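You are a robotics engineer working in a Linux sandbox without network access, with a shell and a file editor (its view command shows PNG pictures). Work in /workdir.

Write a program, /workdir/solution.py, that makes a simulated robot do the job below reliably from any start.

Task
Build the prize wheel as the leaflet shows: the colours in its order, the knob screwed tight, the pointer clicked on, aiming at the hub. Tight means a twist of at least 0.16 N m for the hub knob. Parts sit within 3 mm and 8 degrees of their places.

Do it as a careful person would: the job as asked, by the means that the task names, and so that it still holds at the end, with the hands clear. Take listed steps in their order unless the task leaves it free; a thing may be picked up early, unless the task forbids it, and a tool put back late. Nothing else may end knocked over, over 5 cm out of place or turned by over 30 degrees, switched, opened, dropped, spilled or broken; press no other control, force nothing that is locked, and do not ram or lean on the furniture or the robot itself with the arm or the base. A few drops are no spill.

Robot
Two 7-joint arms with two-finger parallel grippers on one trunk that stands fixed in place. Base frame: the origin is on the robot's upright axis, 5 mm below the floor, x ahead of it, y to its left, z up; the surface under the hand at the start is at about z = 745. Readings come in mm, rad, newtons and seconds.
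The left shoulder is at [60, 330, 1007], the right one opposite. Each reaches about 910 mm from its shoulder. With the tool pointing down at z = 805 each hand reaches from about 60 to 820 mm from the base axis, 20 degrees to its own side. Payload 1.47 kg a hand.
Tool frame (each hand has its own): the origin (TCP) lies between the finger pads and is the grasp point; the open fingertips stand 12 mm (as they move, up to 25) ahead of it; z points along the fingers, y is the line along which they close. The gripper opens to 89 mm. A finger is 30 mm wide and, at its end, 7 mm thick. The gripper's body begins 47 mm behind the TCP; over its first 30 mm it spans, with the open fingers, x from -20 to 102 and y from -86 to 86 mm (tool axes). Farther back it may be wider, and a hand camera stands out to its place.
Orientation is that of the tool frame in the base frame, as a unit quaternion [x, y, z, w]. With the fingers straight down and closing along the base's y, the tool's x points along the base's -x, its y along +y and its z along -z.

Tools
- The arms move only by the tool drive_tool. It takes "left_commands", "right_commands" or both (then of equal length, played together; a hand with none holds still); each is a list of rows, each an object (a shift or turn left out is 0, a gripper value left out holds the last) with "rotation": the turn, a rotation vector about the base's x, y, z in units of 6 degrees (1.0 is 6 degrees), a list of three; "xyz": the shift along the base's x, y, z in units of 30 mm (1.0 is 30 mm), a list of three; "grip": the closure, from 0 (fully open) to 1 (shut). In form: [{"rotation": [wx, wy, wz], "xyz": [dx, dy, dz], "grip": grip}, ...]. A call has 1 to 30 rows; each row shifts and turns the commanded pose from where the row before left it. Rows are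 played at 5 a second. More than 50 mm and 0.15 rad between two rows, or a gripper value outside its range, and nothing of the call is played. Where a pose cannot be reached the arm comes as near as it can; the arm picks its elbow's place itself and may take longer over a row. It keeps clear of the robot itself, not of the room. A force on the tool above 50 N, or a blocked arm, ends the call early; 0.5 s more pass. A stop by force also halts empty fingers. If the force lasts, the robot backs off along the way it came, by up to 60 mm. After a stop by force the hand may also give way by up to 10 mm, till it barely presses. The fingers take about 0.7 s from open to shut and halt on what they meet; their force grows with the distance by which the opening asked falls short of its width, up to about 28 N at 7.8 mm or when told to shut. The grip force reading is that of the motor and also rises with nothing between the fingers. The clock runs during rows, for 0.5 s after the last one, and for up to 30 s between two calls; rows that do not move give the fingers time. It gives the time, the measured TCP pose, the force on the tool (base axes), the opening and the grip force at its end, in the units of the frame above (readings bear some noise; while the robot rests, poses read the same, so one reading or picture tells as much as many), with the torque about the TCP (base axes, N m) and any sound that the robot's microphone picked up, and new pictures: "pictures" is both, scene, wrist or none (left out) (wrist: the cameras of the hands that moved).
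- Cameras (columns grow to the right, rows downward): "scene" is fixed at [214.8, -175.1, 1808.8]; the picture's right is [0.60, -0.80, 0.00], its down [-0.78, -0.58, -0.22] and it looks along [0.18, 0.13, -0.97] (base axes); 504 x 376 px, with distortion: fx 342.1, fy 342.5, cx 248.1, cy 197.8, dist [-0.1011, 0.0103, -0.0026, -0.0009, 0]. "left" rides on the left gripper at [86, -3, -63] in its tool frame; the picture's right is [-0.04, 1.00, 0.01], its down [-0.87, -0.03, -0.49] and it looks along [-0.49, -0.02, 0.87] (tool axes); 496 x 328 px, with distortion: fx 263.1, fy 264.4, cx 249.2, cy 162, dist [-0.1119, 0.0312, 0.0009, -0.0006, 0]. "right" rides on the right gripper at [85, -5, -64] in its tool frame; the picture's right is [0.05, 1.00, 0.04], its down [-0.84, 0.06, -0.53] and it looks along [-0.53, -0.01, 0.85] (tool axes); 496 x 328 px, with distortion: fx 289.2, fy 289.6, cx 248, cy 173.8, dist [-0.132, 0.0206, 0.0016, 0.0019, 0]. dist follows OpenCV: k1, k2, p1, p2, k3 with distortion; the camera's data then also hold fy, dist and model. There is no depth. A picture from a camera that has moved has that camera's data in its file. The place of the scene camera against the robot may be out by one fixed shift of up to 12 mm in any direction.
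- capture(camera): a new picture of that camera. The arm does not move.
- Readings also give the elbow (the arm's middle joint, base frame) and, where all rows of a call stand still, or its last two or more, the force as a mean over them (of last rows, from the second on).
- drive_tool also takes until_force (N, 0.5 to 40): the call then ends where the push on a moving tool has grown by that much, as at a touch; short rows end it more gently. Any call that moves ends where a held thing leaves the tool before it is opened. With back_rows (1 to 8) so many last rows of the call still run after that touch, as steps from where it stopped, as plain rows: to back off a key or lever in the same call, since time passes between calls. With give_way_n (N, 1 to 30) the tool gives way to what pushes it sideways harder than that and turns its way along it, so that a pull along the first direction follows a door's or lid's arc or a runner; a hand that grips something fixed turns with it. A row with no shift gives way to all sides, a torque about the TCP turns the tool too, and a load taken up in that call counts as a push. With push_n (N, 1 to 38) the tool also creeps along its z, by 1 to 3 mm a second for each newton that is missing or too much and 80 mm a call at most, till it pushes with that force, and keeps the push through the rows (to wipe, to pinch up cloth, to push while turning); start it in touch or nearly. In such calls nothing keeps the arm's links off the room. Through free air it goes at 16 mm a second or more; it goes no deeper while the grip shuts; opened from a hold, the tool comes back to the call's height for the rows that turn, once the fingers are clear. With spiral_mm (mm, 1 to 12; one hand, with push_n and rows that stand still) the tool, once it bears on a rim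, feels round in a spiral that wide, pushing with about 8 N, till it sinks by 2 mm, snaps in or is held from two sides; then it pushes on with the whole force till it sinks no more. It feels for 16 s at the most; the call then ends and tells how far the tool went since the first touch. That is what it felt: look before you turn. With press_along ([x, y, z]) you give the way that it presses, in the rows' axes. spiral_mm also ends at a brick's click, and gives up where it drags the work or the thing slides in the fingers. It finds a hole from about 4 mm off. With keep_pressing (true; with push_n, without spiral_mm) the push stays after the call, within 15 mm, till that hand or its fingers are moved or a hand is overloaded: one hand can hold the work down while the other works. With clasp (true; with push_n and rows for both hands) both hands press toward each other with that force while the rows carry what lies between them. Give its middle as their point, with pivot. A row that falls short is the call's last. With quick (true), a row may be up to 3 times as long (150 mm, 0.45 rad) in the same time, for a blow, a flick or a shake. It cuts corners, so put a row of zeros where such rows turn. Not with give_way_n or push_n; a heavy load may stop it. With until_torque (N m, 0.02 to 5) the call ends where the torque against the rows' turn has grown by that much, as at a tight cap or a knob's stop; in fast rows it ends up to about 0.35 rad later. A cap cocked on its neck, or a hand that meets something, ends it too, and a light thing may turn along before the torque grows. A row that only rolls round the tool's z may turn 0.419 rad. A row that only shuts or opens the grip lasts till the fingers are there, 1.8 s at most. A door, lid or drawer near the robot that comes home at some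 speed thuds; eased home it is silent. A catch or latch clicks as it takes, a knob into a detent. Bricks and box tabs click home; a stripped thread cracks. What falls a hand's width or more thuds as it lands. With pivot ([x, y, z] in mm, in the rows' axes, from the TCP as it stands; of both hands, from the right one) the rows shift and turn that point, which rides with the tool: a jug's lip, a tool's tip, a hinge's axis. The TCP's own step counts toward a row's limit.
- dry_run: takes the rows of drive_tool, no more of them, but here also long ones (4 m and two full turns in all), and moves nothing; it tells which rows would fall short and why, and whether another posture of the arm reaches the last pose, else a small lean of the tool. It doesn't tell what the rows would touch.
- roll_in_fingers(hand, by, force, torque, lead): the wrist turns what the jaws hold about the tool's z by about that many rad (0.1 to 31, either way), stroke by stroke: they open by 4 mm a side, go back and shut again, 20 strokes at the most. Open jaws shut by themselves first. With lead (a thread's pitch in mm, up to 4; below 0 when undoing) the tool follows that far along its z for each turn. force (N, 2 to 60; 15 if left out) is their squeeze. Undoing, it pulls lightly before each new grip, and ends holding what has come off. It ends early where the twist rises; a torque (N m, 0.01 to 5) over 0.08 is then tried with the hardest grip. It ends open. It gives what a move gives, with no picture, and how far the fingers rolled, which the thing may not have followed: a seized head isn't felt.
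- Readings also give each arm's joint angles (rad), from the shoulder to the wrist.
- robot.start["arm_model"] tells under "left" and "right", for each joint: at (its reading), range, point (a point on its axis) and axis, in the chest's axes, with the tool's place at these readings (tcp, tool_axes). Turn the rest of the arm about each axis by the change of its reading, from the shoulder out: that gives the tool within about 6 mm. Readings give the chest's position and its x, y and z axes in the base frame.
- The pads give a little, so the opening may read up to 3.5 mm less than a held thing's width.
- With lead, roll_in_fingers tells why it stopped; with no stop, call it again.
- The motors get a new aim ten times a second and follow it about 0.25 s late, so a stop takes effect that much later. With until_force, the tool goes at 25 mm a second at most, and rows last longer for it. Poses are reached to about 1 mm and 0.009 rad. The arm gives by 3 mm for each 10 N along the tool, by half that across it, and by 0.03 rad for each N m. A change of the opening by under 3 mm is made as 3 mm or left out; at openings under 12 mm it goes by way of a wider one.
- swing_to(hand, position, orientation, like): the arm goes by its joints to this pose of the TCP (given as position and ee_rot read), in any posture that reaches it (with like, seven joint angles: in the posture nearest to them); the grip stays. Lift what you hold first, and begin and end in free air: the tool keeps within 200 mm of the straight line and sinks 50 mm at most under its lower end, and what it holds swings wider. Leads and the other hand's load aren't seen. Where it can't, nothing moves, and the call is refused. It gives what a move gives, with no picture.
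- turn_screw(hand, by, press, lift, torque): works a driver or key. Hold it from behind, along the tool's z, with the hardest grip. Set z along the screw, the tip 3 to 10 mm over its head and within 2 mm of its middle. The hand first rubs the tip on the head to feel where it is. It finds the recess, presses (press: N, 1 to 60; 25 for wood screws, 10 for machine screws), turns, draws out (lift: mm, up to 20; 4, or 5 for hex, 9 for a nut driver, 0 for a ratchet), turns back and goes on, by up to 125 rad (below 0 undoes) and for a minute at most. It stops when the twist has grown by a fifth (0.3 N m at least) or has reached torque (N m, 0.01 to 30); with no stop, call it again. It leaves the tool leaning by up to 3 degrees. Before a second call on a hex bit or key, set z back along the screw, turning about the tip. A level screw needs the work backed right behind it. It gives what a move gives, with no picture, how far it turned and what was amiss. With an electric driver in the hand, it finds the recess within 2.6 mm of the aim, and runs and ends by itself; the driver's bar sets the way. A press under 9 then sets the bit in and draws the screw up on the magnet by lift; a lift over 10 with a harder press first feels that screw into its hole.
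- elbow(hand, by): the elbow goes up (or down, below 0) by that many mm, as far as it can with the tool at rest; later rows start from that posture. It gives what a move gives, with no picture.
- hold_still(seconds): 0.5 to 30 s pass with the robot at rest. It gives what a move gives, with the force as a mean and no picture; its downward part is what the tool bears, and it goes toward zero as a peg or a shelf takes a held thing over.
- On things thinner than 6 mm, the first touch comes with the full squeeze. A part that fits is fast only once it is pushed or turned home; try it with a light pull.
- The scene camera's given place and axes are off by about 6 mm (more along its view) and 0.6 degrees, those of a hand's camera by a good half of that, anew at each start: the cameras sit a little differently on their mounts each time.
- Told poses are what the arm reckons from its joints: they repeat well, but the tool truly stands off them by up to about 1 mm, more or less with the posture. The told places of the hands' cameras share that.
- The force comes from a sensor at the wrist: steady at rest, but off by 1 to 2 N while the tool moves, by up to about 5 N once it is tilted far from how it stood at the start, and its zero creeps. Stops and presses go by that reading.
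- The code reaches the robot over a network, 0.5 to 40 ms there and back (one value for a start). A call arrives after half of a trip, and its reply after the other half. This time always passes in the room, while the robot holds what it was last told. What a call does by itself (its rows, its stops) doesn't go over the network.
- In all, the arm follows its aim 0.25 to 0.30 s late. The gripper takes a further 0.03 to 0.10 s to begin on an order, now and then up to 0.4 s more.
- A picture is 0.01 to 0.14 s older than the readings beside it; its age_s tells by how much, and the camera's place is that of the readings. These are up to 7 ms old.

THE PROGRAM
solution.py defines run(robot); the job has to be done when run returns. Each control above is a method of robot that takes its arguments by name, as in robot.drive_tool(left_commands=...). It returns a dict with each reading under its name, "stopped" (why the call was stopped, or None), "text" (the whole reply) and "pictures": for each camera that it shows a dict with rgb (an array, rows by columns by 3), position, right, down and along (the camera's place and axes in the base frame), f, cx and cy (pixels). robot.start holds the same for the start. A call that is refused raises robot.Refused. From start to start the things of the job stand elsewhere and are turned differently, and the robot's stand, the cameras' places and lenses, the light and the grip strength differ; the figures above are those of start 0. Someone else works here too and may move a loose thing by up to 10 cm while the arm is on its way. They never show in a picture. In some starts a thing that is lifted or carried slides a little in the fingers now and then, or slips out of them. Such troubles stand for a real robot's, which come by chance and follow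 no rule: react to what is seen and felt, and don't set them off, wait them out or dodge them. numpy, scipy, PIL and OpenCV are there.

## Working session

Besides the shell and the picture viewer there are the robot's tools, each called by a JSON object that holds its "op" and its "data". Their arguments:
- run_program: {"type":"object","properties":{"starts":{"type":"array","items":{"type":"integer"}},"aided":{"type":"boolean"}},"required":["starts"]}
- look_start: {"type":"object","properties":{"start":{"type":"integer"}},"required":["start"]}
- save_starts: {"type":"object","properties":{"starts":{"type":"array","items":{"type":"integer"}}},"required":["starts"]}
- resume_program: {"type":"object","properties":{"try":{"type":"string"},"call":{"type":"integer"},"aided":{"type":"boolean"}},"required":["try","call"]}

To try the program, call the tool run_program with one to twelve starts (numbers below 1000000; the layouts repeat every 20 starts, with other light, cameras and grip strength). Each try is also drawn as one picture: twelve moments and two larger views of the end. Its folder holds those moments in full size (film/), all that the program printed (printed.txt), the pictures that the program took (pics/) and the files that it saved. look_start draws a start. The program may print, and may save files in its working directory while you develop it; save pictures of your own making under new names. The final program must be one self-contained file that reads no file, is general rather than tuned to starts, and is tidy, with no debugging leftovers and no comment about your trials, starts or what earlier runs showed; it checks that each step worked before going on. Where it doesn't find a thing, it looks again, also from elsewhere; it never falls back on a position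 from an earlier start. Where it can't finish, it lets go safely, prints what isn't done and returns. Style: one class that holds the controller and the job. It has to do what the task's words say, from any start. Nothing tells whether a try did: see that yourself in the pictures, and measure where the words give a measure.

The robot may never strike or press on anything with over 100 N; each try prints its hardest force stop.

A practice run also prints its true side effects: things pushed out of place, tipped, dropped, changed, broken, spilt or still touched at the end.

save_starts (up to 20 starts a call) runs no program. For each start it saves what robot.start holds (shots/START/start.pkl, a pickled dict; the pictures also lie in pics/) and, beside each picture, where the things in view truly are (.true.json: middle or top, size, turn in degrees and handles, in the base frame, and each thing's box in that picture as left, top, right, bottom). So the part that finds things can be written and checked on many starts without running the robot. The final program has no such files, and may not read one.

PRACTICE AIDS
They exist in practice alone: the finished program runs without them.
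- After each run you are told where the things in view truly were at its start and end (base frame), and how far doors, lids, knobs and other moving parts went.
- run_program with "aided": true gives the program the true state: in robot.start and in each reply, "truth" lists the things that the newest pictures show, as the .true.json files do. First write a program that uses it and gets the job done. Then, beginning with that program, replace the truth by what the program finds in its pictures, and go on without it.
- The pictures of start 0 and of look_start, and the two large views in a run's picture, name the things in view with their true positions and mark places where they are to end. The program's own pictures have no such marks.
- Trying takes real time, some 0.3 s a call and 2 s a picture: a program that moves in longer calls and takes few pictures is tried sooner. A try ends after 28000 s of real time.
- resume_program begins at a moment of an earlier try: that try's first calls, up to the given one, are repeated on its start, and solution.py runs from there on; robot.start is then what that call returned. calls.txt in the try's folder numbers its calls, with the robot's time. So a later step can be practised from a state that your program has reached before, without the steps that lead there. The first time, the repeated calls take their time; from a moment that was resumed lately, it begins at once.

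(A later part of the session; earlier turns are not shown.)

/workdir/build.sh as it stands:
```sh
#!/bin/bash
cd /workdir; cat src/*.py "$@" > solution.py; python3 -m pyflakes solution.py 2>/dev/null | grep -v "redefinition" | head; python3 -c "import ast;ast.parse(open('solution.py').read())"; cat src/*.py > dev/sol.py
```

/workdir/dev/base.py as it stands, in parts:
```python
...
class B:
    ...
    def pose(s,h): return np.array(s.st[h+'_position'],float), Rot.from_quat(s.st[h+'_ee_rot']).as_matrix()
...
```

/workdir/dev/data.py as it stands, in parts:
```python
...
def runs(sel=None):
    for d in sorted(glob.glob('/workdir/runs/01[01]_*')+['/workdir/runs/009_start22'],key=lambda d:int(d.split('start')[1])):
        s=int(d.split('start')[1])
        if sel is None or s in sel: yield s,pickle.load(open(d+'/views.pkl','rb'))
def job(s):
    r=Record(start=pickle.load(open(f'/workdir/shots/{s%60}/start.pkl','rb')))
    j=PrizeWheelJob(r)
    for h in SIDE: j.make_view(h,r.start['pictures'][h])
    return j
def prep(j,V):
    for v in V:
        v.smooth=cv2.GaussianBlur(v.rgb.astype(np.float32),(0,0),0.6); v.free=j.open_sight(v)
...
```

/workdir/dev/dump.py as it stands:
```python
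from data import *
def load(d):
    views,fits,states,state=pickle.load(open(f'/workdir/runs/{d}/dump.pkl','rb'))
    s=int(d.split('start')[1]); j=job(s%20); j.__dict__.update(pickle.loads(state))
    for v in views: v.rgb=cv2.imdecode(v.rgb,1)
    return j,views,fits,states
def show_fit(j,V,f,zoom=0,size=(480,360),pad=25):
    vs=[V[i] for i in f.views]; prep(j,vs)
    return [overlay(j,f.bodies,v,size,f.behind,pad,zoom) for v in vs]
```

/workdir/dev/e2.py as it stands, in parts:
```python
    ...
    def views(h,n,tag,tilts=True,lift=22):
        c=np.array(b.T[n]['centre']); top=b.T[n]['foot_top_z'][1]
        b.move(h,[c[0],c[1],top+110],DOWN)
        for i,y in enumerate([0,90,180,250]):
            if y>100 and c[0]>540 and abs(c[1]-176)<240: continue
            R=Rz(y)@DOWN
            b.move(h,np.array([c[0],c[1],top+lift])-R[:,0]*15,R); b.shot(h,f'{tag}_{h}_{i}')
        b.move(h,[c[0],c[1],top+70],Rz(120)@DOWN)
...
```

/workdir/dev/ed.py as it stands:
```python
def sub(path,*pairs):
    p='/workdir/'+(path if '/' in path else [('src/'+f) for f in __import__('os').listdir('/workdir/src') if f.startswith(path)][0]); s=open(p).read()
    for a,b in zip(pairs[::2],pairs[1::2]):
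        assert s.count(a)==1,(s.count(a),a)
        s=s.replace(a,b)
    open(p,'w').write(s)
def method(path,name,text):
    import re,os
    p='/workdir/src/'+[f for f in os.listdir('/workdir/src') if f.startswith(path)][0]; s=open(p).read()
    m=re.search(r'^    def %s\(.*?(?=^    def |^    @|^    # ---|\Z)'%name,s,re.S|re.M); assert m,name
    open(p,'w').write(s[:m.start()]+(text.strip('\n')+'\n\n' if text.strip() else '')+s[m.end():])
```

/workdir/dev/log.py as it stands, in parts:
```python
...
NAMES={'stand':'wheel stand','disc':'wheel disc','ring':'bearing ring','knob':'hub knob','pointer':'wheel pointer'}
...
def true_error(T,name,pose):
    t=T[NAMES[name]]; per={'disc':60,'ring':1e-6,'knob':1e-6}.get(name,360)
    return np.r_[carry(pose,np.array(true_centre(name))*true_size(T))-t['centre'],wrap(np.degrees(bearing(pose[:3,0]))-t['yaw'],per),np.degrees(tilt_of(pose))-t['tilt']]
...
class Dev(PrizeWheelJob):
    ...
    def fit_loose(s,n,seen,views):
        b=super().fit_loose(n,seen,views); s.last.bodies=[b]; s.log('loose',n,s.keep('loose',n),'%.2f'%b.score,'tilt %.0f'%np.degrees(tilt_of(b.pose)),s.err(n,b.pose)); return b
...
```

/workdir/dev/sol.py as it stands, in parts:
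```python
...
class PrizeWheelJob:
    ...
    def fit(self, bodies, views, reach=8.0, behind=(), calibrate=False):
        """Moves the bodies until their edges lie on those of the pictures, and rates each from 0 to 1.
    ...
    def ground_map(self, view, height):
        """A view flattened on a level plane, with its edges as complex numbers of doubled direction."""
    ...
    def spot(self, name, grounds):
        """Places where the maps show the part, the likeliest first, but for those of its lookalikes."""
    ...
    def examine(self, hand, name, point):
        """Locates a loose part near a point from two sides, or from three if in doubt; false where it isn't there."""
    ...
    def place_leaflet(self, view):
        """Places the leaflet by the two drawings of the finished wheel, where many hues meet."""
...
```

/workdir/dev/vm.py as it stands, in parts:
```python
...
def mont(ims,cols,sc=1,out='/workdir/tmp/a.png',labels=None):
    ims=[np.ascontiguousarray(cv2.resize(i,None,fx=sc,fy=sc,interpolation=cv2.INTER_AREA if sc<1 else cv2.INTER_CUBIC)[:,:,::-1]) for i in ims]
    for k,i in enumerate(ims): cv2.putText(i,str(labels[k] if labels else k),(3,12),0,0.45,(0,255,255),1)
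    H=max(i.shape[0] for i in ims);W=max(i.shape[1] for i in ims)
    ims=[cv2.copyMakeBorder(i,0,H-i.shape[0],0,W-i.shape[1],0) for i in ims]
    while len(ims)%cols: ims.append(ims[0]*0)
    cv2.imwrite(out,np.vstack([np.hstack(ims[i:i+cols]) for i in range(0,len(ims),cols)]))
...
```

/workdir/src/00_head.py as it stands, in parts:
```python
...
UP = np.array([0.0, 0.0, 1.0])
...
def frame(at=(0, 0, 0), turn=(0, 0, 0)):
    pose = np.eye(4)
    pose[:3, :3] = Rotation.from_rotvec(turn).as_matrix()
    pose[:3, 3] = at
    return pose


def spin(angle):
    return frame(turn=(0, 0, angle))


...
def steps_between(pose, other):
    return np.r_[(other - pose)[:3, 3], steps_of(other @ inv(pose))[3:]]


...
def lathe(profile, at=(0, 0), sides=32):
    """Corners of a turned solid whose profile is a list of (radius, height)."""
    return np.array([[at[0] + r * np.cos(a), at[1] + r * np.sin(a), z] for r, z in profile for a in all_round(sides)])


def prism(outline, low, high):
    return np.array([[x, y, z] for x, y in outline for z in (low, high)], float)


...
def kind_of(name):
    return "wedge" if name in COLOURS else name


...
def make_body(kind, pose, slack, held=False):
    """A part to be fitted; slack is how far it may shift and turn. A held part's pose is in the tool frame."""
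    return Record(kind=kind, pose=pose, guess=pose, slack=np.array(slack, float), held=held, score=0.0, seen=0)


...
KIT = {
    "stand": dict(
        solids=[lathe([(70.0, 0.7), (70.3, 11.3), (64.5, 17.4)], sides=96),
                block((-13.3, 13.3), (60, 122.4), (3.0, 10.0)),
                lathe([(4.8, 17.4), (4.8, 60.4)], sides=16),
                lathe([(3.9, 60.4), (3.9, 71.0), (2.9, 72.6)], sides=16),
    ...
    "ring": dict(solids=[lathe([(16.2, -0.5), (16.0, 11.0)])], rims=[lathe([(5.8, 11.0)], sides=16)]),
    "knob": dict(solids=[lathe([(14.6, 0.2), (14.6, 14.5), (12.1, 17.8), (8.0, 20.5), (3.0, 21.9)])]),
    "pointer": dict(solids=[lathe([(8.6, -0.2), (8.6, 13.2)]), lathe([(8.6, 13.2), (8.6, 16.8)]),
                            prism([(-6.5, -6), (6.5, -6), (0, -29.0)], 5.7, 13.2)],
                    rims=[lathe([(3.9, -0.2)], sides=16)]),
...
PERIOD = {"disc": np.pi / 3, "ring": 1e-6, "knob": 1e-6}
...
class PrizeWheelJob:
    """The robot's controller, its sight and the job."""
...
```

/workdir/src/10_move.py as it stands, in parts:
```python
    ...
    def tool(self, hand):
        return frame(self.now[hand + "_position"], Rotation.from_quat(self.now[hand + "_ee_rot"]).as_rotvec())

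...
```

View /workdir/tmp/a.png

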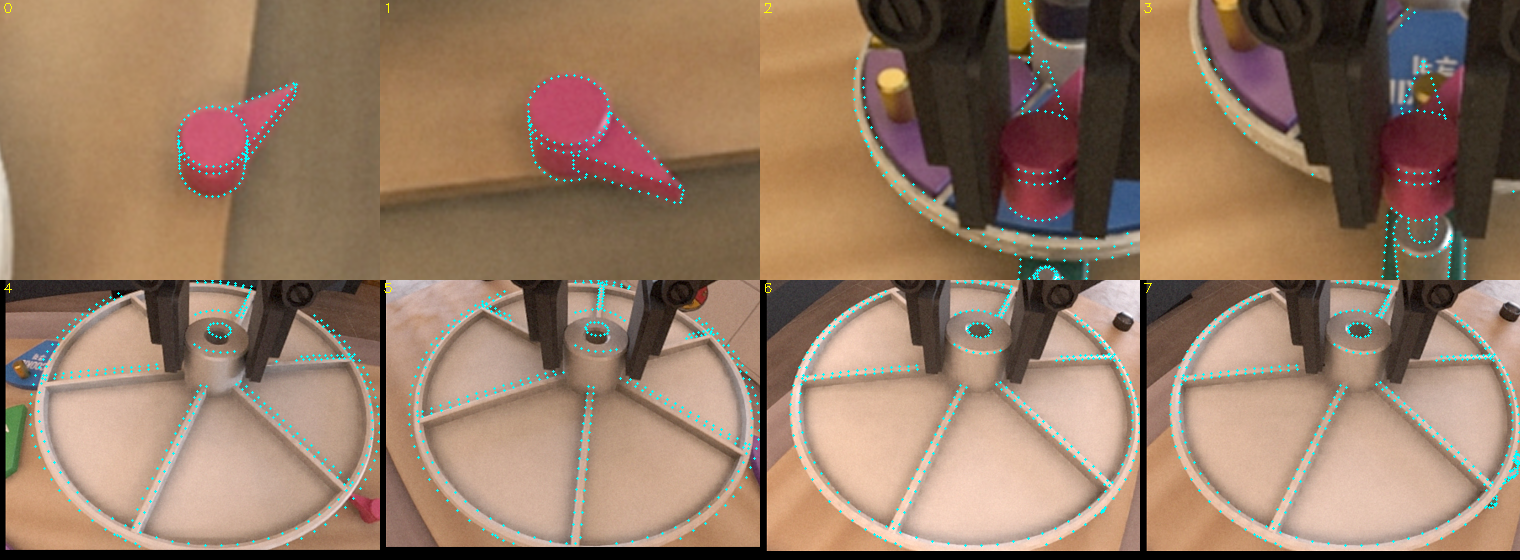

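```bash
cd /workdir && sed -n '/install pointer/,/lowered/p' runs/020_start9/log.txt | cut -c1-330;  sed -n '/install pointer/,/lowered/p' runs/020_start17/log.txt | grep -vE "until_force': (8|15)|seat|FIND" | cut -c1-200; ./py - <<'EOF'
from dump import *
ims=[]
j,V,F,S=load('020_start17')
ks=[k for k,f in enumerate(F) if f.name=='pointer' and f.tag=='loose']
for k in (ks[0],ks[5]): ims+=show_fit(j,V,F[k],0,(380,280),70)
mont(ims,4); print(j.board,j.T['wheel parts board']['size'], F[ks[0]].bodies[0].pose)
print([x['range'] for x in j.now['arm_model']['left']['joints']] if 'joints' in j.now['arm_model']['left'] else j.now['arm_model']['left'])
EOF
```

```text
[340 675] == install pointer
[343 682]     drive_tool left {'until_force': 8} [598.9, 222.9, 870.3] F [0.2, -0.2, 0.5] M 0.01 w 88.8 []
[346 686]     drive_tool left {'until_force': 8} [616.1, 257.0, 830.6] F [0.1, -0.2, 0.3] M 0.01 w 88.8 []
[347 689] loose pointer f39 0.69 tilt 0 [1.1 1.5 0.2 0.4 0. ]
[349 695]     drive_tool left {'until_force': 8} [572.3, 261.2, 816.4] F [1.2, -0.2, -1.4] M 0.01 w 88.8 []
[350 698] loose pointer f40 0.25 tilt 0 [ 28.4   3.4   4.4 -50.6   0. ]
[350 698] scan left 0
[353 709]     drive_tool left {} [536.2, 422.7, 1032.0] F [1.3, -1.2, -0.1] M -0.07 w 88.8 ['left hand out of reach, approached as far as the arm can: row 5 (row 5: joint 6 at its end (1 is at the shoulder); short by 38.0 mm and 0.0 rad)']
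[355 714]     swing_to left {'hand': 'left', 'position': [389.1, 439.8, 1017.6], 'orientation': [0.765, -0.644, -0.001, -0.001], 'like': [-2.5, 0.65, 2.4, 2.3, -0.45, 1.4, -1.3]} [388.6, 439.8, 1017.7] F [0.4, 0.0, 0.2] M 0.0 w 88.8 []
[355 720] UNWIND left [-0.429, 0.763, 0.195, 0.826, -2.936, -1.656, 1.299] [-2.473, 0.679, 2.375, 2.302, -0.461, 1.384, -1.283]
[363 731]     drive_tool left {'until_force': 8} [598.3, 225.5, 870.5] F [0.1, 0.1, 0.4] M 0.0 w 88.8 []
[366 736]     drive_tool left {'until_force': 8} [591.5, 225.4, 831.1] F [0.0, 0.0, 0.2] M 0.0 w 88.8 []
[367 739] loose pointer f41 0.68 tilt 0 [0.8 1.3 0.7 0.8 0. ]
[369 746]     drive_tool left {'until_force': 8} [613.6, 218.6, 830.5] F [0.2, 0.1, 0.2] M 0.0 w 88.8 []
[370 749] loose pointer f42 0.69 tilt 0 [0.8 1.3 0.5 0.7 0. ]
[370 749] take pointer lean 0 yaw 133 w 18.7
[372 760]     drive_tool left {'until_force': 8} [608.5, 231.8, 801.7] F [0.4, 0.1, 0.4] M 0.0 w 32.8 []
[376 766]     drive_tool left {'until_force': 4} [608.6, 231.2, 776.0] F [0.3, 0.3, 0.2] M 0.0 w 32.8 []
[378 769]     drive_tool left {'until_force': 8} [608.4, 231.3, 787.9] F [0.3, 0.2, 0.2] M 0.0 w 18.8 []
[380 773]     drive_tool left {'until_force': 8} [642.8, 107.7, 873.6] F [0.2, 0.1, 0.2] M 0.0 w 18.8 []
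[381 774] held pointer f43 d [ 0.3  0.   0.1  0.  -0.2  0.4] | pointer 0.56 n57 [ 0.4  0.4  1.  -0.5  0.3] | stand 0.81 n146 [0.8 0.8 0.4 0.5 0. ] | disc 0.74 n347 [1.9 0.9 0.2 0.1 0.1]
[383 776] held pointer f44 d [ 0.2  0.1 -0.   0.  -0.1 -0.1] | pointer 0.55 n58 [ 0.7  1.   0.5  0.  -0.7] | stand 0.83 n136 [0.6 0.9 0.4 0.5 0. ] | disc 0.72 n162 [1.8 0.8 0.3 0.3 0.1]
[384 776]     drive_tool left {'until_force': 5} [642.6, 108.5, 826.0] F [0.3, -0.3, 0.6] M 0.0 w 18.8 ['stopped in row 7 (left hand): FORCE th']
[384 778] lowered pointer 1.7
[323 641] == install pointer
[330 655] loose pointer f38 0.86 tilt 90 [-0.   0.5 -0.4  4.3  1. ]
[330 655] take pointer lean 117 yaw 280 w 16.9
[335 669]     drive_tool left {'until_force': 4} [601.0, 141.1, 779.5] F [0.0, 0.0, 0.3] M 0.01 w 30.4 ['stopped in row 5 (left hand): FORCE th']
[335 670] SETBACK NoneType: None
[348 693] loose pointer f41 0.85 tilt 90 [ 0.2  0.6 -0.2  4.3  1. ]
[348 693] take pointer lean 117 yaw 280 w 16.9
[355 709]     drive_tool left {'until_force': 4} [601.2, 140.6, 779.5] F [-0.3, 0.4, 1.4] M 0.0 w 30.4 ['stopped in row 5 (left hand): FORCE th']
[355 710] SETBACK NoneType: None
[368 733] loose pointer f44 0.88 tilt 90 [ 0.1  0.6 -0.4  4.2  1. ]
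[368 733] take pointer lean 117 yaw 280 w 16.9
[373 747]     drive_tool left {'until_force': 4} [600.8, 142.3, 779.8] F [-0.1, 0.3, 0.6] M 0.0 w 30.7 ['stopped in row 5 (left hand): FORCE th']
[373 749] SETBACK NoneType: None
[386 772] loose pointer f47 0.86 tilt 90 [ 0.1  0.5 -0.2  4.2  1. ]
[386 772] take pointer lean 117 yaw 280 w 16.9
[392 786]     drive_tool left {'until_force': 4} [600.8, 141.6, 779.8] F [0.2, 0.5, 0.9] M 0.02 w 30.7 ['stopped in row 5 (left hand): FORCE th']
[392 788] SETBACK NoneType: None
[405 811] loose pointer f50 0.86 tilt 90 [ 0.1  0.6 -0.4  4.3  1. ]
[405 811] take pointer lean 117 yaw 281 w 16.9
[410 825]     drive_tool left {'until_force': 4} [601.0, 141.3, 779.4] F [1.0, 0.0, 0.7] M 0.01 w 30.4 ['stopped in row 5 (left hand): FORCE th']
[410 826] SETBACK NoneType: None
[423 849] loose pointer f53 0.86 tilt 90 [-0.   0.6 -0.2  4.   1. ]
[423 849] take pointer lean 117 yaw 280 w 16.9
[427 862]     drive_tool left {'until_force': 4} [604.6, 141.2, 770.4] F [1.3, 0.1, 1.0] M -0.01 w 30.4 ['stopped in row 6 (left hand): FORCE th']
[432 873] held pointer f54 d [-0.6  1.  -0.1  0.1 -0.1  0.1] | pointer 0.60 n80 [ -0.5  -0.4   0.3   1.6 -11.1] | stand 0.80 n108 [-0.3  0.1  0.   0.1  0. ] | disc 0.85 n910 [0.1 0.5 0.4 0.4 0.2]
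[434 880]     drive_tool right {'until_force': 5} [418.6, -22.4, 966.1] F [-0.1, -0.2, 0.4] M -0.02 w 50.9 []
[437 886] SET DOWN right [371.4 166.7 747.7]
[441 898]     drive_tool right {'until_force': 4} [373.2, 156.2, 777.5] F [-0.1, 0.2, 0.5] M 0.01 w 37.1 ['stopped in row 6 (right hand): FORCE t']
[449 913] loose pointer f55 0.78 tilt 0 [-0.2  0.1  0.3  0.   0. ]
[449 913] take pointer lean 0 yaw 91 w 16.9
[454 926]     drive_tool left {'until_force': 4} [368.8, 166.4, 775.5] F [-0.3, 0.1, 0.0] M 0.02 w 30.4 []
[458 933] held pointer f56 d [-0.4  0.4 -0.   0.   0.  -0.4] | pointer 0.74 n83 [ 0.3  0.4 -0.4  0.5  0.2] | stand 0.75 n94 [-0.1 -0.2 -0.   0.3  0. ] | disc 0.82 n416 [-0.7 -0.1  0.5  0.5  0.2]
[466 940] held pointer f57 d [-0.  -0.  -0.  -0.  -0.  -0.5] | pointer 0.79 n82 [ 0.3  0.1 -0.5  0.6  0.2] | stand 0.87 n63 [-0.2 -0.4  0.   0.4  0. ] | disc 0.83 n397 [-0.7 -0.1  0.2  0.5  0.2]
[467 940]     drive_tool left {'until_force': 5} [477.6, 39.8, 820.4] F [-0.3, 0.3, 0.4] M 0.02 w 17.3 ['stopped in row 6 (left hand): FORCE th']
[467 942] lowered pointer 1.6
747.7813333498682 [701.0, 299.0, 10.0] [[ -0.06  -0.2    0.98 596.7 ]
 [  0.3    0.93   0.21 157.05]
 [ -0.95   0.3    0.   746.58]
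 [  0.     0.     0.     1.  ]]
{'at': [0.81629, -0.1679, -0.32132, 2.0827, -0.0562, 1.21841, -2.62288], 'range': [[-3.05433, 3.05433], [-2.02458, 2.05949], [-3.05433, 3.05433], [-0.05236, 3.15905], [-3.05433, 3.05433], [-1.65806, 3.10669], [-3.05433, 3.05433]], 'point': [[60.0, 330.0, 0.0], [60.0, 330.0, 0.0], [26.5, 365.7, 288.9], [72.2, 341.2, 297.2], [376.8, 172.4, 251.7], [376.8, 172.4, 251.7], [442.8, 134.7, 154.7]], 'axis': [[0.0, 0.0, -1.0], [0.7287, 0.6849, 0.0], [0.1144, -0.1217, -0.986], [0.478, 0.8767, -0.0528], [-0.8152, 0.4653, 0.3448], [0.4956, 0.8685, -0.0001], [-0.0002, 0.0002, 1.0]], 'slides': [False, False, False, False, False, False, False], 'tcp': [442.8, 134.7, 4.9], 'tool_axes': [[-1.0, -0.0002, -0.0002], [-0.0001, 1.0, -0.0002], [0.0002, -0.0002, -1.0]]}
```

View /workdir/tmp/a.png

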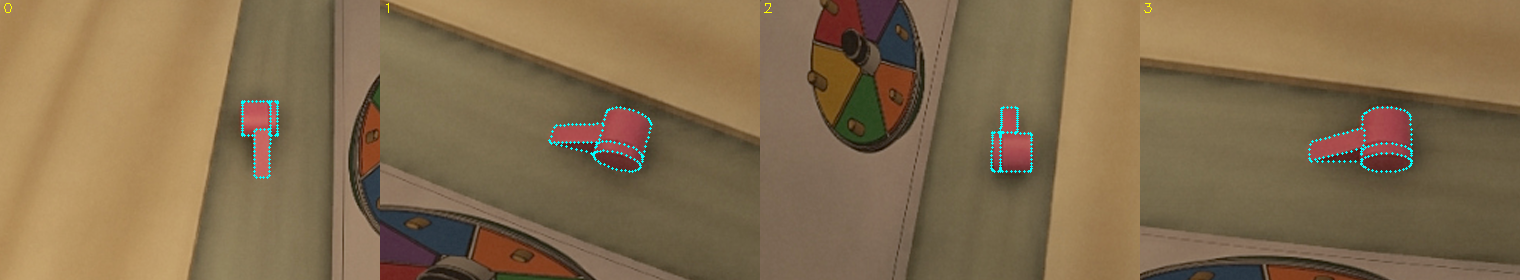

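```bash
cd /workdir && cat > tmp/held.py <<'EOF'
from dump import *
import sys,time
if len(sys.argv)>1: KIT['pointer']['solids']=[lathe([(8.6,-0.2),(8.6,16.8)]),KIT['pointer']['solids'][2]]
def hyp(j,name,pose,view,behind):
    kind=kind_of(name); down=-view.tool[2,:3]; pad=frame(21*UP)
    firm=j.fit([make_body(kind,pose,(1.5,.3,.3,.005,.01,.05),True)],[view],8,behind)
    poses=[frame(s*down)@pad@frame(turn=(0,t,0))@inv(pad)@pose@spin(a) for s in (0,4,8) for t in (0,-.14,.14) for a in ((0,) if kind in PERIOD else (0,-.3,.3))]
    for reach in (9,4):
        B=sorted((j.fit([make_body(kind,p,(1.5,.3,3,.005,.1,.2),True)],[view],reach,behind) for p in poses),key=lambda b:-b.score); poses=[b.pose for b in B[:4]]
    return firm,B[0]
R=[]
for d in ['020_start4','020_start11','020_start9','020_start13','020_start18','020_start5','016_start7','017_start0']:
    j,V,F,S=load(d)
    for k,f in enumerate(F):
        if f.tag=='held' and (len(sys.argv)==1 or f.name=='pointer'):
            v=V[f.views[0]]; prep(j,[v]); t=time.time(); a,b=hyp(j,f.name,f.bodies[0].guess,v,[*f.bodies[1:],*f.behind])
            if NAMES[f.name] not in v.truth: continue
            ea,eb=(true_error(v.truth,f.name,v.tool@x.pose) for x in (a,b)); dd=steps_between(a.pose,b.pose); dd[3:]*=57.3
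            if b.score>a.score+.03 or a.score<.65 or f.name=='pointer': print(d[4:],k,f.name,'%.2f %.2f'%(a.score,b.score),ea.round(1),eb.round(1),dd.round(1),'%.1fs'%(time.time()-t))
EOF
(./py tmp/held.py > tmp/o1.txt &  ./py tmp/held.py 1 > tmp/o2.txt; wait); cat tmp/o1.txt; echo; cat tmp/o2.txt
```

```text
start4 11 knob 0.68 0.82 [ 1.2 -0.3 -0.5  0.   0.2] [ 0.1  6.3  2.   0.  38.5] [  0.2  -0.   -4.8  -0.8 -38.4  -9.2] 0.1s
start4 12 knob 0.68 0.83 [ 0.8 -0.3 -0.  -0.   0.3] [-0.1  6.   2.4  0.  39.4] [ -0.2  -0.2  -4.8  -0.5 -39.2  -6.1] 0.1s
start4 39 pointer 0.47 0.69 [-0.5 -2.4 -0.6 15.6 -1.5] [-0.2 -0.6 -2.5  5.9  9.5] [ 1.2 -0.1  0.1 -0.7 11.1  9.8] 0.3s
start4 40 pointer 0.55 0.66 [-0.6 -1.9 -0.1 19.1 -1.4] [-0.1  1.  -1.2  2.1  1.7] [-0.1 -0.   0.6 -1.9  3.2 16.8] 0.3s
start11 10 disc 0.43 0.89 [-0.5 -0.4  4.8 -0.5  1.3] [-0.4 -0.3  0.   0.5  0. ] [-0.3 -0.2  4.8 -0.1 -1.3 -1. ] 0.3s
start11 15 disc 0.44 0.87 [-0.7 -0.3  4.3 -0.4  0.5] [-0.5 -0.2 -0.1 -0.4  0.2] [-0.3  0.1  4.4 -0.4 -0.6  0.1] 0.3s
start11 25 knob 0.68 0.75 [-0.9  0.6  0.3 -0.   0.1] [-0.9 -0.  -0.5 -0.   3.1] [-1.2 -0.   0.7 -0.2 -3.1 -1.4] 0.1s
start11 36 yellow 0.49 0.82 [-1.3 -0.1  4.8 -1.5 -4.4] [-0.2  0.2  1.  -0.2 -0.1] [-0.5  0.6  3.6 -0.5  4.3 -1.3] 0.6s
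start11 37 yellow 0.55 0.78 [-1.5  0.6  3.2  1.2 -3.1] [0.3 0.3 0.8 0.6 0.1] [-0.7  0.4  2.4 -0.8  3.5  0.6] 0.6s
start9 11 knob 0.65 0.81 [-0.1 -1.  -0.   0.   0.1] [-0.8  6.   2.1  0.  37.3] [ -0.1  -0.1  -4.5  -0.4 -37.4  -1.4] 0.1s
start9 12 knob 0.65 0.69 [ 0.5 -0.   0.  -0.   0.1] [ 0.5  0.1 -0.1 -0.   2.8] [-0.5  0.   0.1  0.  -2.7 -3.4] 0.1s
start9 43 pointer 0.56 0.62 [ 0.4  0.5  1.  -0.4  0.3] [-0.8  0.1 -0.1 -0.4  1.5] [-1.5  0.   1.3 -0.  -1.3 -0. ] 0.3s
start9 44 pointer 0.54 0.58 [ 0.7  0.9  0.5 -0.3 -0.6] [2.3 1.6 2.7 0.6 6.7] [ 2.9 -0.4 -3.6 -0.   7.3 -0.9] 0.3s
start13 3 ring 0.73 0.77 [-0.3  0.3  1.2  0.   0.6] [ 0.4 -0.7  2.3 -0.   1.9] [ 1.4 -0.1 -1.1 -0.   1.3 -0.2] 0.1s
start13 4 ring 0.74 0.78 [-0.4 -0.2  1.  -0.  -0.8] [ 0.3 -1.3  2.1  0.  -0.2] [ 1.4 -0.1 -1.1 -0.   1.  -1.5] 0.1s
start13 11 knob 0.68 0.82 [-0.1 -1.9 -0.3 -0.  -0.8] [-0.3  4.8  1.7  0.  39. ] [ -0.7  -0.3  -4.7   0.  -39.9   0.3] 0.1s
start13 12 knob 0.65 0.77 [ 0.6 -1.  -0.2  0.  -0.6] [ 0.1  5.9  1.9  0.  38.5] [ -0.3  -0.1  -4.7  -0.5 -39.2  -5.4] 0.1s
start13 42 pointer 0.57 0.59 [-0.6 -0.5  0.1  0.2  0.4] [-1.2 -0.2 -0.2  0.3  1.8] [-0.9 -0.1  0.9 -0.  -2.2 -0.1] 0.3s
start13 43 pointer 0.65 0.66 [-0.6  0.2  0.3  0.2  0.3] [-0.5  0.2  0.3  0.3  0.8] [ 0.2 -0.  -0.1 -0.   0.5 -0.1] 0.3s
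start18 11 knob 0.71 0.81 [ 0.4 -1.2 -0.3 -0.   0.3] [-0.1  5.7  2.5 -0.  38.2] [  0.3   0.1  -5.1   0.2 -37.9   3.4] 0.1s
start18 12 knob 0.73 0.81 [-0.3 -1.4 -0.3  0.   0.4] [-0.8  5.5  2.4  0.  38.1] [  0.3   0.1  -5.    0.2 -37.7   2.2] 0.1s
start18 39 pointer 0.59 0.68 [-0.7 -0.3 -0.8  0.1  0.4] [-0.2 -0.4 -0.7  0.5  2.5] [ 0.8 -0.1 -0.5 -0.5  2.1 -0.4] 0.3s
start18 40 pointer 0.62 0.70 [-1.3 -0.2 -0.6 -0.2  0.2] [-2.4 -0.  -1.4 -0.4  3.1] [-1.6 -0.   1.3 -0.  -3.2  0.2] 0.3s
start5 11 knob 0.72 0.86 [-0.3  0.1 -0.3 -0.   0.4] [ 0.7  6.5  2.3  0.  38.5] [ -0.3  -0.2  -4.9  -0.  -38.1   0.5] 0.1s
start5 12 knob 0.73 0.85 [ 0.5 -0.4  0.1  0.   0.2] [ 1.2  6.2  2.9 -0.  37.4] [  0.1  -0.   -5.1  -0.4 -37.4  -6.4] 0.1s
start5 24 blue 0.74 0.77 [ 1.2  1.6  2.  -1.   0.7] [ 1.   1.7  2.3 -1.1  0.8] [ 0.3 -0.  -0.3  0.2  0.1  0.2] 0.5s
start5 40 pointer 0.69 0.70 [-0.2  0.1 -0.5 -0.8  1.9] [0.3 0.6 0.1 0.8 1.6] [ 0.5  0.1 -0.4 -0.3  1.1 -0.4] 0.3s
start5 42 pointer 0.69 0.76 [-1.2  0.6 -0.8 -0.3  0.6] [-0.5  0.5 -0.5 -0.2  2.9] [ 1.  -0.  -0.7  0.   2.3 -0.1] 0.3s
start5 43 pointer 0.69 0.69 [-1.3 -0.1 -0.7  0.5  0.7] [  0.9   4.3   0.1 -26.5   5.1] [-0.7 -0.1  0.2  0.  -5.7 27.1] 0.3s
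start7 3 ring 0.81 0.86 [ 0.7 -0.7  1.8 -0.   0.9] [ 1.  -0.8  2.2  0.   2.5] [ 0.5 -0.  -0.4  0.5  1.3 -9.1] 0.1s
start7 11 knob 0.76 0.85 [-0.3 -0.2  0.3 -0.   0.2] [ 0.5  5.8  3.2  0.  35.5] [  0.    0.1  -4.8   0.1 -35.3   1.1] 0.1s
start7 12 knob 0.73 0.77 [ 0.2 -0.5 -0.6  0.   0.2] [ 0.1 -0.4 -0.4  0.   0.9] [-0.1 -0.1 -0.2 -0.  -1.  -1.5] 0.1s
start7 19 yellow 0.67 0.72 [ 2.2 -0.5  1.9 -0.1 -0.3] [ 3.5 -0.8  5.5 -0.3  6.1] [-0.4 -0.2 -2.5 -0.  -6.6  0.4] 0.5s
start7 35 red 0.81 0.85 [ 0.3  0.1  1.6 -0.9 -0.3] [ 0.1  0.3  1.4 -0.6  0.8] [-0.5  0.2  0.1  0.  -1.1 -0.3] 0.6s
start7 39 pointer 0.61 0.64 [-0.4 -0.2  0.7 -1.1  0.5] [-0.7 -0.  -0.2 -0.6  2.4] [-0.1 -0.2  0.5  0.1  2.1 -0.5] 0.4s
start7 40 pointer 0.62 0.67 [0.  0.1 0.7 0.  0.7] [-0.3  0.3 -0.3  0.5  2.5] [-0.1 -0.1  0.7 -0.1  1.9 -0.5] 0.4s
start0 6 ring 0.85 0.89 [ 0.7  0.7 -0.8 -0.   0.2] [-0.4  0.6  0.3 -0.   0.7] [ 1.1  0.  -1.   0.1  0.8  0.5] 0.1s
start0 14 knob 0.74 0.80 [-0.1 -0.4 -1.  -0.   0.1] [ 5.4  2.3  1.2  0.  36.5] [ -0.2  -0.2  -4.3  -0.2 -36.6  -3.1] 0.1s
start0 15 knob 0.73 0.78 [-0.9 -0.8 -1.2  0.   0.2] [-0.1 -0.5  0.1  0.   3.9] [ 1.6 -0.  -1.3  0.4  4.  -7.1] 0.1s
start0 22 red 0.79 0.83 [-0.1 -0.5 -0.2 -0.4 -1.2] [ 0.  -0.6 -0.6 -0.5 -0.2] [-0.4 -0.1  0.1 -0.  -1.   0.2] 0.5s
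start0 33 orange 0.77 0.81 [-0.1 -0.8  0.5  0.2  0.5] [-0.1 -0.  -0.8 -0.3  0.8] [-0.5  0.5  1.3  0.   0.3  0.6] 0.5s
start0 34 orange 0.83 0.86 [-0.1 -1.   0.3  0.1  0.4] [-0.  -0.7 -0.2 -0.3  0.9] [-0.4  0.2  0.6  0.1 -0.5  0.5] 0.5s
start0 45 pointer 0.66 0.68 [ 0.2 -0.7  0.3 -0.3 -0.6] [-0.   0.7 -1.1 -0.6  1. ] [-1.6 -0.1  1.1  0.2 -1.6  0.3] 0.4s
start0 46 pointer 0.66 0.67 [ 0.1 -0.9  0.3 -0.1  0.3] [-0.1  0.2 -0.8 -0.4  1.4] [-1.2 -0.   0.9  0.  -1.2  0.3] 0.4s

start4 39 pointer 0.56 0.76 [-0.5 -3.  -0.6 18.9 -1.2] [ 0.9  0.3 -0.1 -1.2 -1.5] [ 0.2 -0.1 -0.4 -2.7 -0.4 20. ] 0.3s
start4 40 pointer 0.60 0.74 [-0.5 -1.9 -0.  18.9 -1.6] [-0.4  1.  -1.7  2.6  3. ] [-0.4  0.   0.9 -1.8  4.8 16.2] 0.3s
start9 43 pointer 0.66 0.74 [ 0.4  0.5  1.  -0.4  0.3] [-0.8  0.1 -0.   0.1  1.8] [-1.4  0.2  1.2 -1.5 -1.1 -0.5] 0.3s
start9 44 pointer 0.64 0.65 [ 0.7  1.1  0.5  0.3 -0.7] [ 1.1  1.2  0.9  0.2 -0.7] [ 0.4  0.  -0.4 -0.   0.   0.1] 0.3s
start13 42 pointer 0.70 0.78 [-0.6 -0.5  0.1  0.3  0.3] [-1.  -0.3 -0.1  0.3  1.8] [-0.8 -0.   0.7 -0.  -2.1 -0. ] 0.3s
start13 43 pointer 0.76 0.78 [-0.7  0.2  0.3  0.2  0.3] [-0.2  0.1  0.5  0.4  1.5] [ 0.6 -0.1 -0.5 -0.   1.2 -0.3] 0.3s
start18 39 pointer 0.77 0.82 [-0.4 -0.4 -0.7 -0.2  0.4] [-1.1 -0.3 -1.1 -0.1  2. ] [-1.  -0.   0.8  0.  -1.7 -0.1] 0.3s
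start18 40 pointer 0.75 0.84 [-1.3 -0.2 -0.6 -0.3  0.3] [ -0.4   3.8  -0.8 -24.3   3.6] [-1.2  0.   0.8 -0.4 -3.8 24. ] 0.3s
start5 40 pointer 0.65 0.70 [-0.2  0.1 -0.6 -0.8  2. ] [0.8 1.2 0.6 1.6 1.3] [ 1.1  0.2 -1.1 -0.6  1.7 -0.9] 0.3s
start5 42 pointer 0.77 0.88 [-1.1  0.6 -0.7 -0.2  0.4] [-0.6  0.5 -0.6 -0.2  3.1] [ 0.9  0.  -0.6  0.   2.7  0.1] 0.3s
start5 43 pointer 0.78 0.80 [-1.3 -0.1 -0.7  0.7  0.7] [-1.1 -0.1 -0.8  0.4  2.2] [ 0.4  0.1 -0.2  0.1  1.5  0.3] 0.3s
start7 39 pointer 0.72 0.78 [-0.  -0.4  0.8 -1.   0.3] [-0.  -0.3  0.8 -0.7  2.5] [-0.5 -0.1  0.4 -0.1 -2.5 -0.3] 0.3s
start7 40 pointer 0.76 0.81 [ 0.3  0.   0.8 -0.1  0.3] [-0.2  0.3 -0.3  0.3  2.5] [-0.4 -0.1  0.7 -0.   2.2 -0.4] 0.3s
start0 45 pointer 0.78 0.79 [ 0.2 -0.7  0.3 -0.3 -0.5] [-0.   0.8 -1.2 -0.7  1.1] [-1.7 -0.1  1.2  0.2 -1.7  0.4] 0.4s
start0 46 pointer 0.78 0.79 [ 0.1 -0.9  0.3 -0.2  0.3] [ 0.  -0.4 -0.3 -0.4  1.2] [-0.7 -0.   0.4  0.  -1.   0.2] 0.4s
```

```bash
cd /workdir && cat tmp/loose.py; ./py - <<'EOF'
from ed import *
sub('00','''[lathe([(8.6, -0.2), (8.6, 13.2)]), lathe([(8.6, 13.2), (8.6, 16.8)]),
                            prism([(-6.5, -6), (6.5, -6), (0, -29.0)], 5.7, 13.2)],''','''[lathe([(8.6, -0.2), (8.6, 16.8)]), prism([(-6.5, -6), (6.5, -6), (0, -29.0)], 5.7, 13.2)],''',
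'(14.6, 14.5), (12.1, 17.8)','(14.6, 13.6), (13.9, 15.6), (12.1, 17.8)')
EOF
./build.sh dev/log.py; cat > tmp/t2.py <<'EOF'
from data import *
cal=pickle.load(open('tmp/cal.pkl','rb'))
for s,V in runs([x for x in range(20,43) if x%2==int(sys.argv[1])]):
    j=job(s); j.camera_error,j.size,P=cal[s]; j.board=P['left'][2,3]; j.poses['stand']=P['left']; prep(j,V)
    j.place_leaflet(V[4])
    for n in ('pointer','knob'):
        vs=[v for v in V if v.name==NAMES[n]]
        T=vs[1].truth; it=iter(vs+vs); j.look=lambda *a,**k:next(it); got=[]; c=np.array(T[NAMES[n]]['centre'])
        j.fit_loose=lambda *a:(got.append(PrizeWheelJob.fit_loose(j,*a)),got[-1])[1]
        ok=j.examine('left',n,c)
        G=[j.ground_map(v,j.board+7) for v in V if v.tag=='survey' and v.hand=='left']
        sp=[(round(float(x.score),2),int(norm((x.at-c)[:2]))) for x in j.spot(n,G)[:2]]
        if not got: print(s,n,'none',sp); continue
        b=got[0]; fl=0
        if n=='pointer': fl=j.fit([make_body(n,b.pose@frame(17*j.size*UP,(0,np.pi,0)),(8,8,6,.2,.2,.4))],vs[:2],6).score
        print(s,n,'%.2f flip %.2f'%(b.score,fl),true_error(T,n,b.pose).round(1),sp)
EOF
(./py tmp/t2.py 0 > tmp/o1.txt &  ./py tmp/t2.py 1 > tmp/o2.txt; wait); cat tmp/o1.txt tmp/o2.txt | sort -k2,2 -k1,1
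```

```text
from data import *
import time
cal=pickle.load(open('tmp/cal.pkl','rb')); R={}; ims=[]; lab=[]; out={}
part=int(sys.argv[1])
for s,V in runs(range(20+part,43,2)):
    j=job(s); t=time.time(); j.camera_error,j.size,P=cal[s]; j.board=P['left'][2,3]; j.poses['stand']=P['left']; prep(j,V)
    j.place_leaflet(V[4]); o1=j.read_drawing(V[4]); e=steps_between(true_leaflet(V[9].truth),j.leaflet.pose); o2=j.read_drawing(V[9])
    line=f"{s} {''.join(c[0] for c in o1)} {''.join(c[0] for c in o2)} {e[:2].round()}"
    for h,vs in (('left',V[:4]),('right',V[5:9])): j.note_leads(h,[j.ground_map(v,j.board+7) for v in vs])
    for n in NAMES:
        vs=[v for v in V if v.name==NAMES[n]]
        if len(vs)<2: continue
        T=vs[1].truth; it=iter(vs); j.look=lambda *a,**k:next(it); got=[]
        j.fit_loose=lambda *a:(got.append(PrizeWheelJob.fit_loose(j,*a)),got[-1])[1]
        ok=j.examine(hand_for(n),n,j.leads[n][0])
        if not got: line+=f' | {n} NOT SPOTTED'; continue
        b=got[0]; e=true_error(T,n,b.pose); out[s,n]=b.pose
        if T[NAMES[n]]['tilt']>60: e[3]=0
        R.setdefault(kind_of(n),[]).append(np.r_[b.score,e])
        if b.score<.68 or abs(e[:3]).max()>2 or abs(e[3:]).max()>3: line+=f" | {n} {b.score:.2f} {e.round(1)} t{T[NAMES[n]]['tilt']}"; ims+=[overlay(j,[b],v,(200,170)) for v in vs]; lab+=[f'{s} {n}']*2
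    print(line,round(time.time()-t,1),flush=True)
for n in R: a=np.array(R[n]); print(n,np.median(a,0),a.std(0),a[:,0].min().round(2))
pickle.dump(out,open(f'tmp/loose{part}.pkl','wb'))
if ims: mont(ims[:32],8,labels=lab,out=f'tmp/a{part}.png')
20 knob 0.88 flip 0.00 [1.8 0.3 1.2 0.  0. ] [(0.78, 2), (0.42, 259)]
21 knob 0.89 flip 0.00 [-0.5 -0.3  1.1 -0.   0. ] [(0.96, 0), (0.4, 289)]
22 knob 0.90 flip 0.00 [-0.3  0.2  0.9 -0.   0. ] [(0.73, 7), (0.35, 324)]
23 knob 0.90 flip 0.00 [-0.2 -0.1  0.  -0.   0. ] [(0.94, 0)]
24 knob 0.92 flip 0.00 [ 0.1  0.1  0.4 -0.   0. ] [(0.85, 0), (0.43, 253)]
25 knob 0.90 flip 0.00 [-0.9  1.   0.1 -0.   0. ] [(0.98, 0), (0.45, 276)]
26 knob 0.91 flip 0.00 [-0.3 -0.4 -0.8  0.   0. ] [(0.97, 0), (0.41, 466)]
27 knob 0.92 flip 0.00 [ 0.2 -0.5 -0.6 -0.   0. ] [(0.71, 2), (0.39, 374)]
28 knob 0.69 flip 0.00 [ 0.5 -0.5 -0.2  0.   0. ] [(0.77, 2), (0.51, 368)]
29 knob 0.90 flip 0.00 [-0.1 -0.2  0.6  0.   0. ] [(0.91, 1), (0.4, 458)]
30 knob 0.91 flip 0.00 [ 0.4 -0.5  0.4 -0.   0. ] [(0.79, 2), (0.61, 349)]
31 knob 0.94 flip 0.00 [-0.1  0.4  0.7  0.   0. ] [(0.89, 1), (0.42, 409)]
32 knob 0.89 flip 0.00 [ 0.2 -0.  -0.2 -0.   1.4] [(0.86, 1), (0.41, 504)]
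33 knob 0.93 flip 0.00 [-0.5  0.2  0.4  0.   0. ] [(0.9, 5), (0.38, 480)]
34 knob 0.88 flip 0.00 [ 0.5 -0.5  0.2  0.   0. ] [(0.93, 1), (0.43, 341)]
35 knob 0.90 flip 0.00 [-0.1  0.8 -0.1  0.   0. ] [(0.94, 1), (0.34, 605)]
36 knob 0.93 flip 0.00 [-0.3  0.9 -0.2  0.   0. ] [(0.92, 3), (0.35, 522)]
37 knob 0.92 flip 0.00 [-0.4  0.2  0.9 -0.   0. ] [(0.9, 1), (0.45, 314)]
38 knob 0.90 flip 0.00 [-0.2  0.5 -0.2  0.   0. ] [(0.94, 2), (0.39, 402)]
39 knob 0.92 flip 0.00 [ 0.3  1.4  1.2 -0.   0. ] [(0.84, 5), (0.37, 416)]
42 knob 0.90 flip 0.00 [-0.1  0.6  0.5  0.   0. ] [(0.77, 2), (0.41, 255)]
20 pointer 0.90 flip 0.75 [ 1.5 -0.2  0.5 -0.4  0. ] [(0.61, 7)]
21 pointer 0.83 flip 0.69 [-0.4  0.3  0.3 -0.2 -1.7] [(0.7, 10)]
22 pointer 0.80 flip 0.66 [-0.3 -0.2  0.5 -4.2  1. ] [(0.43, 10)]
23 pointer 0.82 flip 0.65 [ 0.8 -0.1 -0.7 -0.2  0. ] [(0.59, 8)]
24 pointer 0.85 flip 0.68 [-0.1  0.8  0.1 -0.1  0. ] [(0.56, 6)]
25 pointer 0.83 flip 0.76 [ 0.1  0.9 -0.7 -5.2  1. ] [(0.52, 9)]
26 pointer 0.83 flip 0.71 [-0.  -0.4 -0.1 -0.2  0. ] [(0.72, 11)]
27 pointer 0.88 flip 0.73 [ 0.1 -0.3 -0.7  0.3  0. ] [(0.71, 11)]
28 pointer 0.73 flip 0.60 [ 1.1  0.7 -2.3 -0.5  0. ] [(0.4, 8)]
29 pointer 0.88 flip 0.71 [ 0.4  0.6 -0.3 -0.3  0. ] [(0.72, 15)]
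30 pointer 0.91 flip 0.72 [-0.2  0.   0.3  0.4 -0.8] [(0.75, 10)]
31 pointer 0.88 flip 0.73 [ 0.5 -0.1  0.4 -0.5  0. ] [(0.74, 11)]
32 pointer 0.85 flip 0.74 [-0.4  0.1  0.8  0.   0. ] [(0.64, 9)]
33 pointer 0.88 flip 0.70 [ 0.7 -0.   0.   0.7  0. ] [(0.67, 9)]
34 pointer 0.85 flip 0.68 [ 0.6 -0.1 -0.4  0.1  0. ] [(0.62, 8)]
35 pointer 0.89 flip 0.72 [ 0.4  1.5 -1.4  0.4  0. ] [(0.73, 14)]
36 pointer 0.86 flip 0.70 [ 0.1  1.1 -0.7  0.2  0. ] [(0.62, 9)]
37 pointer 0.86 flip 0.73 [-0.   0.8 -0.8  5.   1. ] [(0.45, 7)]
38 pointer 0.89 flip 0.76 [-0.3  1.1 -1.5 -0.3  0. ] [(0.63, 13)]
39 pointer 0.88 flip 0.72 [ 0.5  1.4  1.  -0.2  0. ] [(0.69, 18)]
42 pointer 0.84 flip 0.68 [-0.4  0.5 -0.7 -3.6  1. ] [(0.49, 8)]
```

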